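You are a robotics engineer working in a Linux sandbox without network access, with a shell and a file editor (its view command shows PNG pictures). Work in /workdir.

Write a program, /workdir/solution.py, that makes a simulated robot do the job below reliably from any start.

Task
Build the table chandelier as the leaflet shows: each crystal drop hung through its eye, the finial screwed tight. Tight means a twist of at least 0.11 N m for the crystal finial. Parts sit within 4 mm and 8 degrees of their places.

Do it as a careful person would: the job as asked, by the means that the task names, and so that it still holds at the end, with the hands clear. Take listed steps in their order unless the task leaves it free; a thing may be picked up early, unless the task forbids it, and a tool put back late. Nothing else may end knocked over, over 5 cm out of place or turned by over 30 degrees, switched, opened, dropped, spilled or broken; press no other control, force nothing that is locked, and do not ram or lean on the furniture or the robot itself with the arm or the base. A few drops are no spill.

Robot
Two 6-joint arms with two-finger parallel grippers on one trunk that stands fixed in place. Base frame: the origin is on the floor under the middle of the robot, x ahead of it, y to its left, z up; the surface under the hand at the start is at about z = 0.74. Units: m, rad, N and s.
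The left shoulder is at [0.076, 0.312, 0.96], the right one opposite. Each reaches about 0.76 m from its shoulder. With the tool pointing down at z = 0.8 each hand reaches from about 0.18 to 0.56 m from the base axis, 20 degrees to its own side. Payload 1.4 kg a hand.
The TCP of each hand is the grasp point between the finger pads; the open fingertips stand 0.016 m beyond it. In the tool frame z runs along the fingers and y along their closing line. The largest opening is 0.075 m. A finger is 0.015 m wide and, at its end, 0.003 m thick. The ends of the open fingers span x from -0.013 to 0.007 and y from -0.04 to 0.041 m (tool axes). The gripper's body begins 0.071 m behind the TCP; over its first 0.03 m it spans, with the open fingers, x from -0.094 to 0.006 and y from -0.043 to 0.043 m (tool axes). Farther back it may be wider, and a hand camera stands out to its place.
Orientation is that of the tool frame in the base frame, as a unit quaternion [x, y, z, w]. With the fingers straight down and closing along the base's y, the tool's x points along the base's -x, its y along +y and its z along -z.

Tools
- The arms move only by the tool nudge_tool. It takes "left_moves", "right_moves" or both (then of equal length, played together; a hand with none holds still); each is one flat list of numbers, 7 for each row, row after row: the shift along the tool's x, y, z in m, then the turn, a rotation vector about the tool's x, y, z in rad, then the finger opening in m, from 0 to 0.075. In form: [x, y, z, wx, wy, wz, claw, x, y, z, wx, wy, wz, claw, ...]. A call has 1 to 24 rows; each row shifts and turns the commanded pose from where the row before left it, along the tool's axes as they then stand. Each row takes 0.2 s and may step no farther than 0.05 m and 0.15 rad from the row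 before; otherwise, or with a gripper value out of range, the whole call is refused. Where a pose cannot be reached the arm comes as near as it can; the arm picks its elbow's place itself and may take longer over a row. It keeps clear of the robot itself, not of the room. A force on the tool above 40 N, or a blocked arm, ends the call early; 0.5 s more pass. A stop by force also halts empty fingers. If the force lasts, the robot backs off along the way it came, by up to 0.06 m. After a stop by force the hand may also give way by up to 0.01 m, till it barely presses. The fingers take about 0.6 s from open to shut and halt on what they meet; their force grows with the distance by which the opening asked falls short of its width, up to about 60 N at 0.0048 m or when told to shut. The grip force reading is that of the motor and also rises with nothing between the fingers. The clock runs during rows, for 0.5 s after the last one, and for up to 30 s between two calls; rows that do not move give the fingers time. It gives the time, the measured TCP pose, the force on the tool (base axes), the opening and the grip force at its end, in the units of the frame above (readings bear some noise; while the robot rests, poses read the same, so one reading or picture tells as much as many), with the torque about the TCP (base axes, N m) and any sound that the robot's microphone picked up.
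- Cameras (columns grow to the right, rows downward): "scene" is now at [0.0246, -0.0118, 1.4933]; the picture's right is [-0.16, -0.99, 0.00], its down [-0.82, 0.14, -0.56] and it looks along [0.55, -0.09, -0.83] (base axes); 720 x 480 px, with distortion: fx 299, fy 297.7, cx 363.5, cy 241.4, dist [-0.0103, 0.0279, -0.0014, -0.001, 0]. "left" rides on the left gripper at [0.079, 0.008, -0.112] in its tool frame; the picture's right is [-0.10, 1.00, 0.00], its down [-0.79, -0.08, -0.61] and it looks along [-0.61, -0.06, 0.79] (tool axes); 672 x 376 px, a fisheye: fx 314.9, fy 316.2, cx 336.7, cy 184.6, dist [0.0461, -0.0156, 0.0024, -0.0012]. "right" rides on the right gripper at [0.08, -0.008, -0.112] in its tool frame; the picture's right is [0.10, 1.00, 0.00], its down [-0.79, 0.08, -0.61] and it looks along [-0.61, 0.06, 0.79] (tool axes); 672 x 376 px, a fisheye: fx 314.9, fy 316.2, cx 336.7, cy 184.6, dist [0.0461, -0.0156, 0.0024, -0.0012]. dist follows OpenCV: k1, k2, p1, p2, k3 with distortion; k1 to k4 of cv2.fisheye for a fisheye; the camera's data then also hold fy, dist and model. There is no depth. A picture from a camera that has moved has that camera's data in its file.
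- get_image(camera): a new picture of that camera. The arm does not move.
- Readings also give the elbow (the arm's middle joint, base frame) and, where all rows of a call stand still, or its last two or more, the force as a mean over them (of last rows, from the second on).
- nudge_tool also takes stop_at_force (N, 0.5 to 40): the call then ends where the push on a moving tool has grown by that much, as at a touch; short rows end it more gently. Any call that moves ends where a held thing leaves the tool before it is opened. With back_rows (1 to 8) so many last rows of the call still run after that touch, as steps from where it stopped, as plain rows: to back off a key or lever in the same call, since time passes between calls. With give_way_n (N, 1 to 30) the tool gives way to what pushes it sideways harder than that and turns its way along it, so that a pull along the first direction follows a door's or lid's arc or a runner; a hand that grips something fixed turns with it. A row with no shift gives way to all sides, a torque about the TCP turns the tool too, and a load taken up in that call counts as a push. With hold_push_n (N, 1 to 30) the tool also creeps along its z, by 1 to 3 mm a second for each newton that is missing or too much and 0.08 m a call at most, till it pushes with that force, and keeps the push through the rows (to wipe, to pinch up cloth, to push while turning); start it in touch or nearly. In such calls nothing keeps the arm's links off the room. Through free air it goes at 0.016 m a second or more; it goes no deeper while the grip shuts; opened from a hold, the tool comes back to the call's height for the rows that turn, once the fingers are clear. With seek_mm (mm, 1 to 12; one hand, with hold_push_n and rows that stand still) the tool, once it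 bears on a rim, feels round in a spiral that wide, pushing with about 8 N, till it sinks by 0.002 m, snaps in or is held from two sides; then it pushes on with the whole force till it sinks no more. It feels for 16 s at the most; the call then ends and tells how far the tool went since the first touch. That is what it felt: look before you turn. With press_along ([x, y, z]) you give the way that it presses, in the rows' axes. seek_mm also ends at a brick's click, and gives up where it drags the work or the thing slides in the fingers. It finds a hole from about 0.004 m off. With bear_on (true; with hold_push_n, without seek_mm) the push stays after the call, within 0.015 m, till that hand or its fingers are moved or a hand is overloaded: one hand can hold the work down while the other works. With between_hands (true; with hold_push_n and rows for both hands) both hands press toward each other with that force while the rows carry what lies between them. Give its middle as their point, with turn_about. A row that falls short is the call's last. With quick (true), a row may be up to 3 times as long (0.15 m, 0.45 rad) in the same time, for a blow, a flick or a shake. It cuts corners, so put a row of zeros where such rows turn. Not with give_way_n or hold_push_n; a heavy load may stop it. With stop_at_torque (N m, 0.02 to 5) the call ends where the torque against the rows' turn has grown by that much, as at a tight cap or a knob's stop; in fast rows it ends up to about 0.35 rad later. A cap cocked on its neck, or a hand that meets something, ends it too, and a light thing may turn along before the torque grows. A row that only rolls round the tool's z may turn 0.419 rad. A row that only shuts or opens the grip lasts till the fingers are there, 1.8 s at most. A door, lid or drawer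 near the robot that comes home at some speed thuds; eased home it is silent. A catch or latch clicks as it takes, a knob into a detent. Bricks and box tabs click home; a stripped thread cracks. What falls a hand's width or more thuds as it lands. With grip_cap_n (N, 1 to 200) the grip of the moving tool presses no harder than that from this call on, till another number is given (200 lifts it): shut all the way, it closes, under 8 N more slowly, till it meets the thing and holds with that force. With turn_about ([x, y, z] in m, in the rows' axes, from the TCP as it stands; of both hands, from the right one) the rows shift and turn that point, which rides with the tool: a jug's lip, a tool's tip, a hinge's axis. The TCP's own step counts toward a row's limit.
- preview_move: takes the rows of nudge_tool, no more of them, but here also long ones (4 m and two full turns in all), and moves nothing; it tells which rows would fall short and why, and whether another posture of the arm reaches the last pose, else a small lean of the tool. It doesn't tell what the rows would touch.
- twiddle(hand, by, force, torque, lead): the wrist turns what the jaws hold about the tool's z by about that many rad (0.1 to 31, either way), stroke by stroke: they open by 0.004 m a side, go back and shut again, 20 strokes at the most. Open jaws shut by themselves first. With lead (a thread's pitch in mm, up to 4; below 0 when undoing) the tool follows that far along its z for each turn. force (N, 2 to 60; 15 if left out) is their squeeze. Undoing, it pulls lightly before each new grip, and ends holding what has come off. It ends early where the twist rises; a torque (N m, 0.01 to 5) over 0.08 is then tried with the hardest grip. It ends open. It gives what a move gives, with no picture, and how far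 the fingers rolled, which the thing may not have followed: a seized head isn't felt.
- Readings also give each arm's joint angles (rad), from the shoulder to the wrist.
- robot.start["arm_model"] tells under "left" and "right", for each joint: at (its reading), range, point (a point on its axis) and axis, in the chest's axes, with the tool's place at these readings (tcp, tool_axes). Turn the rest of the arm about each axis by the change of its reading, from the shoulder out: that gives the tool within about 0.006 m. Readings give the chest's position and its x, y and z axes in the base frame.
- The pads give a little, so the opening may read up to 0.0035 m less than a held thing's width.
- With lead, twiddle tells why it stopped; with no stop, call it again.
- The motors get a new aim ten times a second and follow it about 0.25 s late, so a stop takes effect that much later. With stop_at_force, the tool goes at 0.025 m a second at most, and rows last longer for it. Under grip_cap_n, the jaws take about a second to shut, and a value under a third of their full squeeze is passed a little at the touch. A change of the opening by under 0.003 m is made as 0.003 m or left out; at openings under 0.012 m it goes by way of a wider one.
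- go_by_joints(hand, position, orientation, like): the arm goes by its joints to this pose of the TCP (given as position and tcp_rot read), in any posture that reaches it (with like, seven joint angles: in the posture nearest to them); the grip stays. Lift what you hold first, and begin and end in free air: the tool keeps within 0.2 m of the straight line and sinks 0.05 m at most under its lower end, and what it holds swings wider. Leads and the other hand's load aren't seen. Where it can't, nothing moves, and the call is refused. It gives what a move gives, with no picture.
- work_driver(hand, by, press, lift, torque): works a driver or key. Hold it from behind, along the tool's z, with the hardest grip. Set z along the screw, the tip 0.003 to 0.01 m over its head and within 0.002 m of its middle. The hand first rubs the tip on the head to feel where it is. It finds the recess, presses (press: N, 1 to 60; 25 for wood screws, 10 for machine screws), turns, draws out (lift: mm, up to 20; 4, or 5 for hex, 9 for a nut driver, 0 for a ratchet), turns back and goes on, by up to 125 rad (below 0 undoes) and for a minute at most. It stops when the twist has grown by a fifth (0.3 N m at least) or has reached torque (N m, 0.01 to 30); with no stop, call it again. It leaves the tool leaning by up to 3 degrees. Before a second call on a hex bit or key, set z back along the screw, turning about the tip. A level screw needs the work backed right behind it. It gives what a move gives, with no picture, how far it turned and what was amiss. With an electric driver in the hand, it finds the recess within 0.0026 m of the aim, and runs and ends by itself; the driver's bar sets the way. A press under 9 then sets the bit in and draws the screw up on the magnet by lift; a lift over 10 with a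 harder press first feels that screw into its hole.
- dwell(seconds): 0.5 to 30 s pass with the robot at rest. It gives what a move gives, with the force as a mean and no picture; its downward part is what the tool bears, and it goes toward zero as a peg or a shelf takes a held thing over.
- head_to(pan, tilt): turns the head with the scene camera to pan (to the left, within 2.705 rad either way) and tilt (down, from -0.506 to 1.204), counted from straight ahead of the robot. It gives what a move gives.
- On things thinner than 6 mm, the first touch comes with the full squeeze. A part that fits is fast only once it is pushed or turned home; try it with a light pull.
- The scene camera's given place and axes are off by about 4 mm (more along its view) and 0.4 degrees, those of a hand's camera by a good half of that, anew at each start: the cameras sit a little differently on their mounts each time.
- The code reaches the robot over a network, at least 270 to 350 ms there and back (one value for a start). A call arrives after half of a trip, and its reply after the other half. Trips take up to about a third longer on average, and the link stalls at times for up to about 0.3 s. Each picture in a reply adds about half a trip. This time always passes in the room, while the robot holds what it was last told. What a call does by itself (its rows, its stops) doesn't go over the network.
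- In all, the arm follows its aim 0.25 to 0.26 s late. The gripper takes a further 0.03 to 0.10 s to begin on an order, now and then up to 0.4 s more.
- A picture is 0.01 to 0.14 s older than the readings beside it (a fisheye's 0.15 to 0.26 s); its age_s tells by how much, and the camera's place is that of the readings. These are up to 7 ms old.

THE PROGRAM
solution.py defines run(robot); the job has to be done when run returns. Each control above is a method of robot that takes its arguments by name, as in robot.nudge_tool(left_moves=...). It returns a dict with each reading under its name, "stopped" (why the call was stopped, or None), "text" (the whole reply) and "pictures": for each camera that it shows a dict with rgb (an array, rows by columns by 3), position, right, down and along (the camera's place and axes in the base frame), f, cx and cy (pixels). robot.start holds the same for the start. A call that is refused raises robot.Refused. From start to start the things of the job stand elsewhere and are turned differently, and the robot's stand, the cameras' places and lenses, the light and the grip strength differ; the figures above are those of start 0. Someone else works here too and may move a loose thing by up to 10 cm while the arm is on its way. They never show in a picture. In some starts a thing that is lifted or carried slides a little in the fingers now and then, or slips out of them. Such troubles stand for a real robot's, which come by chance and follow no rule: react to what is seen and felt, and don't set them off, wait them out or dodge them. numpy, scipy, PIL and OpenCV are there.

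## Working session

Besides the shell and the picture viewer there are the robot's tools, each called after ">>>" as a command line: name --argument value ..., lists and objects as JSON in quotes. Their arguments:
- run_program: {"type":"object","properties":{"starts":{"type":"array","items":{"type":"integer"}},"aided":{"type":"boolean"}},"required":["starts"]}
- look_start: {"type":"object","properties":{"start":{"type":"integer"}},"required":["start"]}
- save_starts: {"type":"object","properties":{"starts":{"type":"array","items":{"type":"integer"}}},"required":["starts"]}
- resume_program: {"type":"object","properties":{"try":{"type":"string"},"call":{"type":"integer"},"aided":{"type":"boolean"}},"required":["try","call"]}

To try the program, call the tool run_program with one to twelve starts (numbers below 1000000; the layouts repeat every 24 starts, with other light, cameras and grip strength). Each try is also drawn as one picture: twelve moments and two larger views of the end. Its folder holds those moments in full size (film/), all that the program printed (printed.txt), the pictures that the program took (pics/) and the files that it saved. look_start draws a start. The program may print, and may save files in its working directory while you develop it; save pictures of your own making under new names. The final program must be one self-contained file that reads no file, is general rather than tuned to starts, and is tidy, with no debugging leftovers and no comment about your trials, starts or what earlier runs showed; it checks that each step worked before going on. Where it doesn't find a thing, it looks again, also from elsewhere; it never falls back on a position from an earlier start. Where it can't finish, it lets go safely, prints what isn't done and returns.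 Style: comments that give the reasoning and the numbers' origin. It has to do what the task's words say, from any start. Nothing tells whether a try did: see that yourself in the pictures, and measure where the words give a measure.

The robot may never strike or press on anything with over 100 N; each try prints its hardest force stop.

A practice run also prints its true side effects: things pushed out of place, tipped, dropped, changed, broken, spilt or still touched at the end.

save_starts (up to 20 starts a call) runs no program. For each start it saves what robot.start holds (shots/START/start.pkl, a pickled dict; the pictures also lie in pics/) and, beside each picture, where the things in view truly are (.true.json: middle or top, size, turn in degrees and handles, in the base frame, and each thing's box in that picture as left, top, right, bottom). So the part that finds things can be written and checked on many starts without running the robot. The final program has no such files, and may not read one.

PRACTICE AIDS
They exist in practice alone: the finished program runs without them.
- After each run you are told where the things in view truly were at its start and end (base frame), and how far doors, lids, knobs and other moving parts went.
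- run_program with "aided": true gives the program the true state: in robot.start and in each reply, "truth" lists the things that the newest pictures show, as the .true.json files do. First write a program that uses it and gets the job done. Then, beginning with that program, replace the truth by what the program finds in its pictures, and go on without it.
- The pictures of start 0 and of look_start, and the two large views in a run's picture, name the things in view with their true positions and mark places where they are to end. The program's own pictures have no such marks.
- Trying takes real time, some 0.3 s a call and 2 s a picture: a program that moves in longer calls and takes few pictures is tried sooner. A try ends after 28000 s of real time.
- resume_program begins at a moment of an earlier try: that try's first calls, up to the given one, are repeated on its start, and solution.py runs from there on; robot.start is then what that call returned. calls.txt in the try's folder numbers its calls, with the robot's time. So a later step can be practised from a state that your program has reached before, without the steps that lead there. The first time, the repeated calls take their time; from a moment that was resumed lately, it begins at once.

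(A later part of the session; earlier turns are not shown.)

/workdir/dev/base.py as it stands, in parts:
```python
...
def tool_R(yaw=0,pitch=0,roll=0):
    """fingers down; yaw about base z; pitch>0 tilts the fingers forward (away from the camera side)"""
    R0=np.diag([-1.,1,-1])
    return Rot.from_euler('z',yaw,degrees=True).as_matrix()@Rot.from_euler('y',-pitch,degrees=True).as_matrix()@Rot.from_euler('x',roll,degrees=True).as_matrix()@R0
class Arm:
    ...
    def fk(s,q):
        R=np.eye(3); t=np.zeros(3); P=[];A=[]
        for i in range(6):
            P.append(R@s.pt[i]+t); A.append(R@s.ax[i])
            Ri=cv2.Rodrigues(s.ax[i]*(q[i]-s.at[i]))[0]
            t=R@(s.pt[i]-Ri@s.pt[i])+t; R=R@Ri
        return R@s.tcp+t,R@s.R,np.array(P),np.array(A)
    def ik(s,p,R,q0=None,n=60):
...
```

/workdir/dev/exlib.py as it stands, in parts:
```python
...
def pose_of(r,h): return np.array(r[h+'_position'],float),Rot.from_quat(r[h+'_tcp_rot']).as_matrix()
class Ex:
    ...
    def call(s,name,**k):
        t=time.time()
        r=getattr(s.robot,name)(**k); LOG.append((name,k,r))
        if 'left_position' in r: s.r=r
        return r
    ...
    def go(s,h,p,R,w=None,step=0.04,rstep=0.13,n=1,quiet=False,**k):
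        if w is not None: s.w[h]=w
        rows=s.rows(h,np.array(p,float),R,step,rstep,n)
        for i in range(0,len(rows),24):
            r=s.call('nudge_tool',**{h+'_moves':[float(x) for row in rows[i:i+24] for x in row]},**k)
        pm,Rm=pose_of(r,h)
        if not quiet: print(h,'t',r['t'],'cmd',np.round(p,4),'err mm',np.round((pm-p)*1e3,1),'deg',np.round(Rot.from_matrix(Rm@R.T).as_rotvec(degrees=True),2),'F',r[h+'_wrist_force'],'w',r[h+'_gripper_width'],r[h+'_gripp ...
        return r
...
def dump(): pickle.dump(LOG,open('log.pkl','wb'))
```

View /workdir/view/b.png

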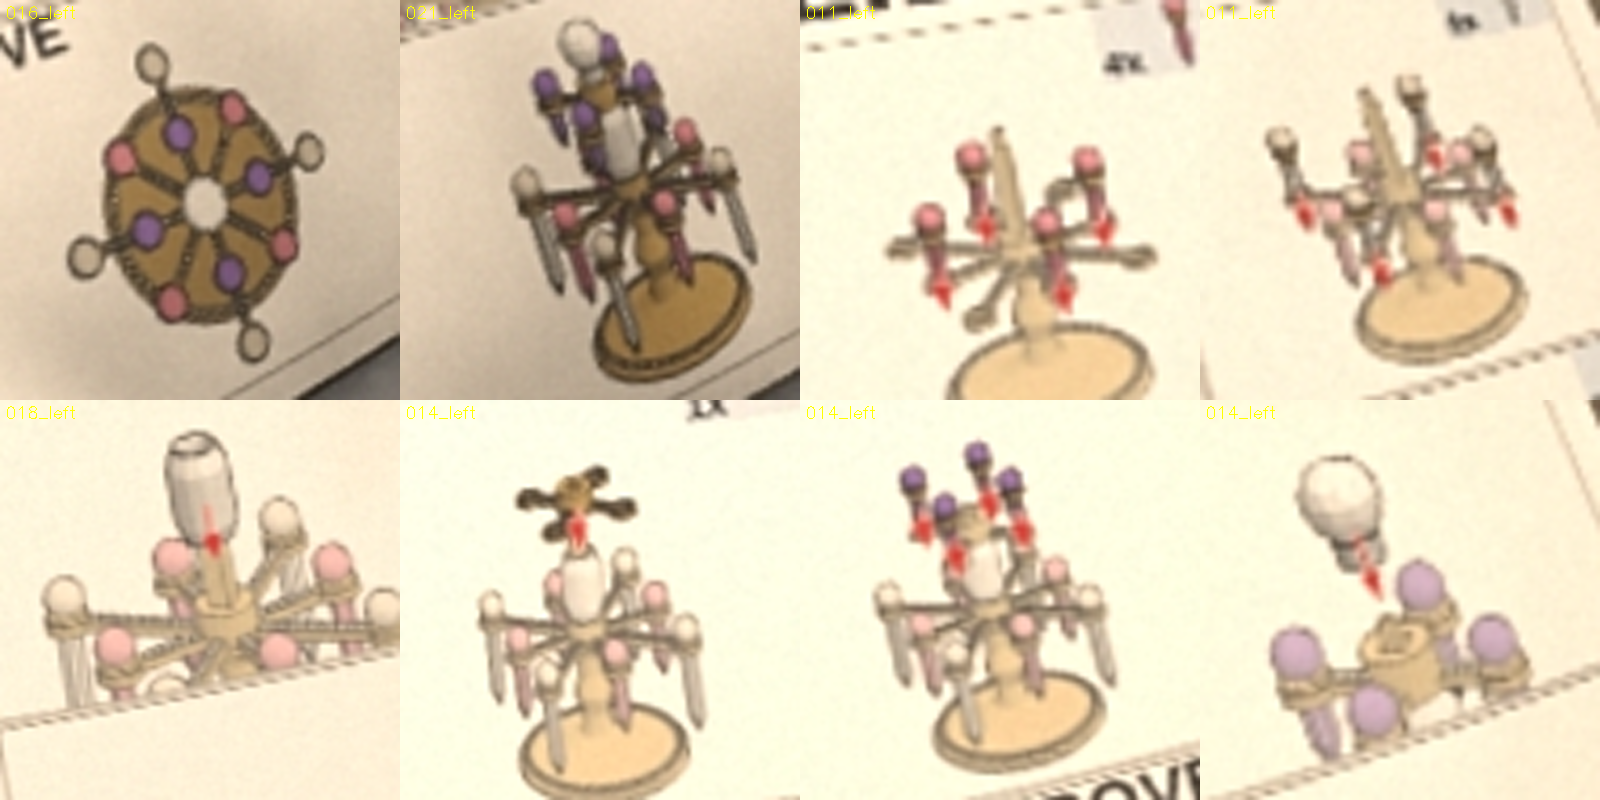

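View /workdir/view/a.png

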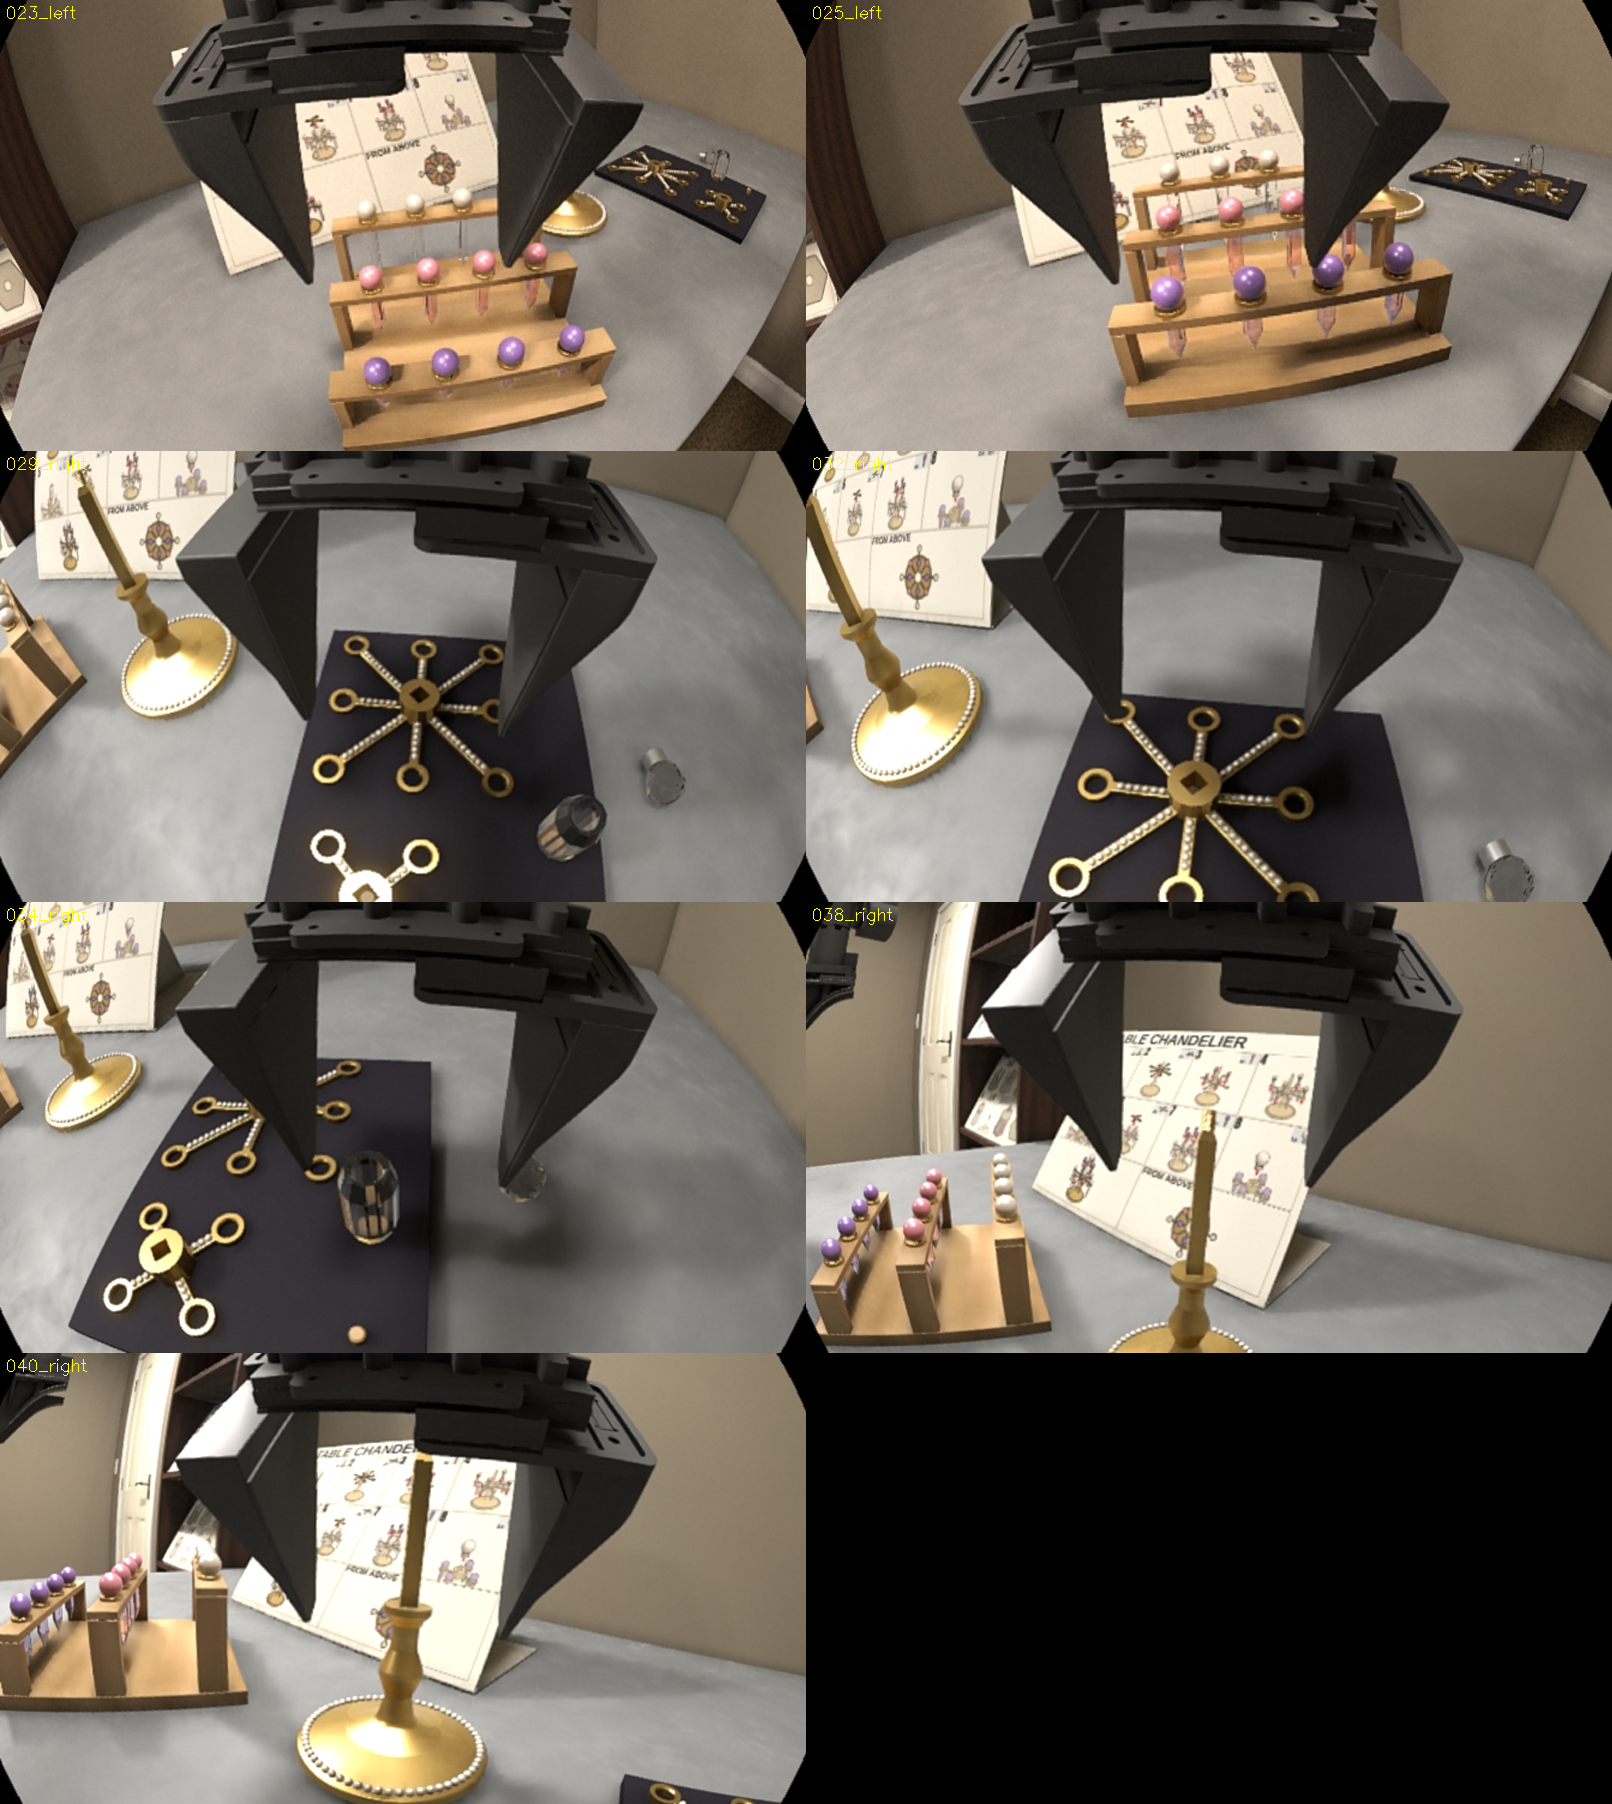

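```bash
cd /workdir; cat > dev/e2.py <<'E'
def run(robot):
    e=Ex(robot)
    rng=np.random.default_rng(0)
    arms={h:Arm(robot.start['arm_model'][h],np.array(robot.start['chest position'])) for h in ('left','right')}
    rec=[]
    try:
        for h,p,R in (('right',[0.42,-0.25,0.95],tool_R(10,20)),('left',[0.5,0.35,0.98],tool_R(-10,50))):
            a=arms[h]; p=np.array(p)
            r=e.call('go_by_joints',hand=h,position=list(p),orientation=list(Rot.from_matrix(R).as_quat()))
            print(r['text'])
            e.cmd[h]=(p,R)
            q0,_=a.ik(p,R)
            seq=[0,0,0]+list(np.arange(0.01,0.081,0.01))+list(np.arange(0.07,-0.081,-0.01))+list(np.arange(-0.078,-0.06,0.002))+[-0.04,-0.02,0,0.002,0.004,0.006,0.008,0.009,0.01,0.011,0.012,0.012,0.012]
            sg=np.array([1,1,1,1,1,1.])
            for d in seq:
                q=q0+sg*d
                pp,RR,_,_=a.fk(q)
                r=e.go(h,pp,RR,quiet=True)
                qm,_=a.ik(*pose_of(r,h),q)
                rec.append((h,q,qm))
                print(h,round(r['t'],1),'%.3f'%d,np.round((qm-q0)*1e3,1),np.round((qm-q)*1e3,1),r[h+'_wrist_force'],r[h+'_torque'])
            for i in range(12):
                q=q0+rng.uniform(-0.1,0.1,6)
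                pp,RR,_,_=a.fk(q)
                qp=qm
                r=e.go(h,pp,RR,quiet=True,n=1+2*(i%2))
                qm,_=a.ik(*pose_of(r,h),q)
                r=e.call('dwell',seconds=1.0)
                qn,_=a.ik(*pose_of(r,h),q)
                print(h,'rand',np.round((q-qp)*1e3),np.round((qm-q)*1e3,1),np.round((qn-qm)*1e3,1))
    finally: dump()
E
cat dev/base.py dev/exlib.py dev/e2.py > solution.py
```

```text
(no output)
```

>>> run_program --starts '[2,19]'

```text
start 2: the program ran to its end; ended at 184 s after 148 calls; force stops 0; side effects: none; picture: runs/005_start2/film.png
truly, at the start (base frame, m): chandelier foot middle [0.533, -0.117, 0.835], turned 40.0 degrees; large star middle [0.515, -0.338, 0.759], turned -41.0 degrees; crystal spacer middle [0.431, -0.433, 0.775], turned -86.0 degrees; small star middle [0.384, -0.328, 0.759], turned -41.0 degrees; clear crystal drop middle [0.54, 0.154, 0.804], turned -113.0 degrees; clear crystal drop middle [0.522, 0.113, 0.804], turned -113.0 degrees; clear crystal drop middle [0.505, 0.073, 0.804], turned -113.0 degrees; clear crystal drop middle [0.488, 0.032, 0.804], turned -113.0 degrees; pink crystal drop middle [0.47, 0.183, 0.796], turned -113.0 degrees; pink crystal drop middle [0.453, 0.142, 0.796], turned -113.0 degrees; pink crystal drop middle [0.436, 0.102, 0.796], turned -113.0 degrees; pink crystal drop middle [0.419, 0.061, 0.796], turned -113.0 degrees; purple crystal drop middle [0.401, 0.212, 0.788], turned -113.0 degrees; purple crystal drop middle [0.384, 0.172, 0.788], turned -113.0 degrees; purple crystal drop middle [0.367, 0.131, 0.788], turned -113.0 degrees; purple crystal drop middle [0.35, 0.091, 0.788], turned -113.0 degrees
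truly, at the end (base frame, m): chandelier foot middle [0.533, -0.117, 0.835], turned 40.0 degrees; large star middle [0.515, -0.338, 0.759], turned -41.0 degrees; crystal spacer middle [0.431, -0.433, 0.775], turned -86.0 degrees; small star middle [0.384, -0.328, 0.759], turned -41.0 degrees; clear crystal drop middle [0.54, 0.154, 0.804], turned -113.0 degrees; clear crystal drop middle [0.522, 0.113, 0.804], turned -113.0 degrees; clear crystal drop middle [0.505, 0.073, 0.804], turned -113.0 degrees; clear crystal drop middle [0.488, 0.032, 0.804], turned -113.0 degrees; pink crystal drop middle [0.47, 0.183, 0.796], turned -113.0 degrees; pink crystal drop middle [0.453, 0.142, 0.796], turned -113.0 degrees; pink crystal drop middle [0.436, 0.102, 0.796], turned -113.0 degrees; pink crystal drop middle [0.419, 0.061, 0.796], turned -113.0 degrees; purple crystal drop middle [0.401, 0.212, 0.788], turned -113.0 degrees; purple crystal drop middle [0.384, 0.172, 0.788], turned -113.0 degrees; purple crystal drop middle [0.367, 0.131, 0.788], turned -113.0 degrees; purple crystal drop middle [0.35, 0.091, 0.788], turned -113.0 degrees
-4.2 -12.1  -2.9  -2.1] [ -7.  -19.5  -8.2 -16.1  -6.9  -6.1] [-0.5, 0.4, 1.1] [0.01, -0.13, -0.05]
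left 137.5 0.006 [  1.  -14.3   3.1 -11.9   0.1  -0.5] [ -5.  -20.3  -2.9 -17.9  -5.9  -6.5] [-2.1, 1.5, 1.8] [0.02, -0.09, -0.07]
left 138.6 0.008 [ 1.1 -6.8  0.  -6.9  0.  -1.6] [ -6.9 -14.8  -8.  -14.9  -8.   -9.6] [-1.0, 0.3, 0.7] [0.01, -0.08, -0.05]
left 139.6 0.009 [ 1.4 -7.2  0.8 -7.4  0.2 -1.4] [ -7.6 -16.2  -8.2 -16.4  -8.8 -10.4] [0.2, 0.1, 1.3] [0.04, -0.11, -0.03]
left 140.7 0.010 [ 4.7 -6.2 -0.4 -3.6  3.4  4.5] [ -5.3 -16.2 -10.4 -13.6  -6.6  -5.5] [-0.2, 1.0, 0.4] [0.01, -0.09, -0.04]
left 141.7 0.011 [ 4.7 -6.4  0.7 -4.4  3.4  4.5] [ -6.3 -17.4 -10.3 -15.4  -7.6  -6.5] [-0.6, 0.6, 2.0] [0.04, -0.1, -0.09]
left 142.7 0.012 [ 5.4 -3.5  0.8 -2.9  4.7  4. ] [ -6.6 -15.5 -11.2 -14.9  -7.3  -8. ] [0.1, 0.7, 1.6] [0.02, -0.08, -0.03]
left 143.8 0.012 [ 5.6 -3.4  1.5 -3.8  4.9  4.2] [ -6.4 -15.4 -10.5 -15.8  -7.1  -7.8] [-1.4, -0.2, 2.0] [0.01, -0.06, -0.01]
left 144.8 0.012 [ 5.9 -3.8  2.3 -4.3  5.1  4.3] [ -6.1 -15.8  -9.7 -16.3  -6.9  -7.7] [-1.1, 0.3, 1.0] [0.02, -0.12, 0.0]
left rand [-18.  95.  -2. -11.  19.  95.] [  6.6 -11.    2.8   8.3  -9.2 -24.4] [-0.7  0.6 -0.8  1.   1.3 13.9]
left rand [ 95. -88.  49.   6.  -9. -17.] [ -4.1  16.3 -11.3  -8.8   6.9  11.6] [ 0.2  0.9 -1.8  3.  -0.4 -2.1]
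left rand [-103.   39.    2.   96.  -90.  -23.] [  2.1 -16.9  -5.5 -27.6  21.6  12.7] [ -1.8   1.8  -1.    6.2 -13.8  -4.4]
left rand [ 100.   64. -134.   14.  152.   33.] [ -2.4 -15.5   7.4  -1.8 -19.6 -12.4] [ 0.8  0.7  1.7 -1.6 14.2  1.5]
left rand [-153.   16.  168.   -6.  -81. -133.] [  3.2 -12.3  -7.8   5.3  18.6  23.1] [ -1.   -0.5   0.5   1.5 -10.7 -12.6]
left rand [ 127.    2. -117.  -62.  -26.  117.] [-0.3 -5.1 12.6 19.2 10.3 -8.9] [-0.1 -0.6 -0.4 -3.1  0.3  2.6]
left rand [-152.  -33.   57. -121.   45. -174.] [  5.8  25.5 -22.2  33.9  -4.4  24.9] [ -1.   -3.9   2.8  -9.7   5.4 -13.1]
left rand [138. -69.  85. -26.  29. -15.] [ -3.6  20.5 -11.3   8.  -13.    2.6] [ 0.  -1.1  1.3  0.7  4.7  0. ]
left rand [ -79.  -37.   19.   91. -103.   32.] [  3.6  20.5 -11.  -19.2  12.1 -16. ] [-0.6 -2.2  2.4  0.1 -3.7  7.3]
left rand [ 105.  -61. -157.  -36.   53.   79.] [ -3.6  16.4  14.1  12.5 -12.  -14.3] [ 0.7 -0.5 -1.7  1.5  8.8  3.2]
left rand [-12.  51.  19.  12.  58.  29.] [  6.9 -11.7 -15.8  -8.9 -10.7 -10.1] [-1.5  1.4 -1.3  2.3  1.9 -0.3]
left rand [ 23. -27.  69.  45.  17. -86.] [ -5.5  23.7 -14.4 -14.8  -5.7  13.8] [ 0.4 -0.8 -1.7  3.  -0.2 -6. ]

start 19: the program ran to its end; ended at 189 s after 148 calls; force stops 0; side effects: none; picture: runs/005_start19/film.png
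truly, at the start (base frame, m): chandelier foot middle [0.534, -0.054, 0.835], turned -105.0 degrees; large star middle [0.593, -0.278, 0.759], turned -38.0 degrees; crystal spacer middle [0.514, -0.378, 0.775], turned -83.0 degrees; small star middle [0.462, -0.275, 0.759], turned -38.0 degrees; clear crystal drop middle [0.557, 0.27, 0.804], turned -83.0 degrees; clear crystal drop middle [0.562, 0.226, 0.804], turned -83.0 degrees; clear crystal drop middle [0.567, 0.182, 0.804], turned -83.0 degrees; clear crystal drop middle [0.572, 0.138, 0.804], turned -83.0 degrees; pink crystal drop middle [0.482, 0.261, 0.796], turned -83.0 degrees; pink crystal drop middle [0.487, 0.217, 0.796], turned -83.0 degrees; pink crystal drop middle [0.492, 0.173, 0.796], turned -83.0 degrees; pink crystal drop middle [0.498, 0.13, 0.796], turned -83.0 degrees; purple crystal drop middle [0.408, 0.252, 0.788], turned -83.0 degrees; purple crystal drop middle [0.413, 0.208, 0.788], turned -83.0 degrees; purple crystal drop middle [0.418, 0.164, 0.788], turned -83.0 degrees; purple crystal drop middle [0.423, 0.121, 0.788], turned -83.0 degrees
truly, at the end (base frame, m): chandelier foot middle [0.534, -0.054, 0.835], turned -105.0 degrees; large star middle [0.593, -0.278, 0.759], turned -38.0 degrees; crystal spacer middle [0.514, -0.378, 0.775], turned -83.0 degrees; small star middle [0.462, -0.275, 0.759], turned -38.0 degrees; clear crystal drop middle [0.557, 0.27, 0.804], turned -83.0 degrees; clear crystal drop middle [0.562, 0.226, 0.804], turned -83.0 degrees; clear crystal drop middle [0.567, 0.182, 0.804], turned -83.0 degrees; clear crystal drop middle [0.572, 0.138, 0.804], turned -83.0 degrees; pink crystal drop middle [0.482, 0.261, 0.796], turned -83.0 degrees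; pink crystal drop middle [0.487, 0.217, 0.796], turned -83.0 degrees; pink crystal drop middle [0.492, 0.173, 0.796], turned -83.0 degrees; pink crystal drop middle [0.498, 0.13, 0.796], turned -83.0 degrees; purple crystal drop middle [0.408, 0.252, 0.788], turned -83.0 degrees; purple crystal drop middle [0.413, 0.208, 0.788], turned -83.0 degrees; purple crystal drop middle [0.418, 0.164, 0.788], turned -83.0 degrees; purple crystal drop middle [0.423, 0.121, 0.788], turned -83.0 degrees
2  -2.3  -9.8  -8. ] [ -8.1  -9.2 -17.2  -6.3 -13.8 -12. ] [-1.8, -0.6, 0.9] [0.0, -0.12, -0.04]
left 142.8 0.006 [ -0.9  -5.2 -11.3  -2.9  -7.1  -6.3] [ -6.9 -11.2 -17.3  -8.9 -13.1 -12.3] [-0.7, 1.0, 1.4] [-0.05, -0.04, -0.05]
left 143.8 0.008 [  2.9  -5.  -10.1  -3.2  -0.3  -1.3] [ -5.1 -13.  -18.1 -11.2  -8.3  -9.3] [-0.4, 0.7, 1.5] [0.03, -0.1, -0.01]
left 144.9 0.009 [ 2.4 -6.5 -5.2 -3.8 -1.1  0.5] [ -6.6 -15.5 -14.2 -12.8 -10.1  -8.5] [0.7, 1.1, 1.6] [0.04, -0.04, -0.05]
left 146.0 0.010 [ 4.8 -5.2 -6.3 -2.8  1.8  3.6] [ -5.2 -15.2 -16.3 -12.8  -8.2  -6.4] [0.1, 1.1, 2.2] [0.04, -0.05, -0.07]
left 147.0 0.011 [ 4.2 -5.1 -0.7 -2.1  1.5  4.4] [ -6.8 -16.1 -11.7 -13.1  -9.5  -6.6] [0.6, 0.5, 2.0] [0.0, -0.05, -0.05]
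left 148.1 0.012 [ 5.4 -4.1  1.4 -2.7  3.   4.8] [ -6.6 -16.1 -10.6 -14.7  -9.   -7.2] [0.1, 0.8, 2.0] [0.01, -0.01, -0.05]
left 149.2 0.012 [ 6.2 -3.9  3.3 -0.1  2.6  5.2] [ -5.8 -15.9  -8.7 -12.1  -9.4  -6.8] [0.9, 0.7, 1.5] [0.0, -0.02, -0.11]
left 150.2 0.012 [ 6.5 -3.9  4.1 -1.   2.8  5.4] [ -5.5 -15.9  -7.9 -13.   -9.2  -6.6] [1.0, 1.1, 1.3] [-0.01, -0.01, -0.02]
left rand [-18.  95.  -4. -14.  21.  94.] [  7.5  -5.2   0.1  17.6  -7.  -21.8] [-0.2 -0.2  0.4 -1.1  4.1 15.7]
left rand [ 94. -94.  51.  -3. -11. -20.] [ -8.3  21.3 -24.7  -2.    2.6   7. ] [-0.6 -0.2  1.3  1.4 -1.8 -4.6]
left rand [-99.  34.  15.  89. -85. -18.] [ -2.7  -8.8 -14.3 -17.2  18.6   9.5] [ -1.7   1.4  -1.3   6.5 -13.   -2.5]
left rand [ 105.   55. -125.    4.  155.   36.] [ -4.7 -16.9  11.4   8.9 -22.6 -12.6] [ 0.1 -0.7  2.  -2.1 11.7  2. ]
left rand [-151.   18.  164.  -17.  -78. -132.] [  5.7 -16.1 -10.9   7.7  21.1  19.2] [-1.4 -0.3  1.1 -0.9 -8.2 -9.4]
left rand [ 125.    6. -114.  -64.  -29.  121.] [ -2.9  -5.    9.8  19.8   6.3 -20.4] [ 0.2 -1.5  4.1 -6.3 -0.3 11.6]
left rand [-149.  -33.   60. -122.   49. -163.] [  1.9  24.6 -22.   34.1 -10.3  21.5] [ -0.6  -2.1   4.9 -14.7   6.2 -10.9]
left rand [142. -68.  85. -27.  35. -11.] [  2.7  21.8 -20.3   9.1  -5.8   1.6] [ 0.  -0.7  2.3 -1.8  4.7  0.5]
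left rand [ -85.  -38.   28.   90. -111.   33.] [  6.4  15.8 -13.8 -21.5  26.6  -8.8] [  0.5  -1.3   1.5   8.8 -10.9   3.5]
left rand [ 102.  -57. -154.  -33.   39.   71.] [ -1.   16.    4.1  23.  -12.4 -13.7] [ 1.6  0.5 -1.4 -0.2 10.5  5.5]
left rand [-15.  51.  29.   2.  59.  28.] [  8.7 -13.9 -11.7   1.  -10.1  -7.3] [-0.4  1.8 -0.7  2.2  6.5  2.9]
left rand [ 21. -24.  65.  35.  16. -89.] [ -3.3  20.4 -16.8  -8.7  -6.6  14.2] [ 0.2 -1.6  0.4  0.9  0.3 -8.9]
```

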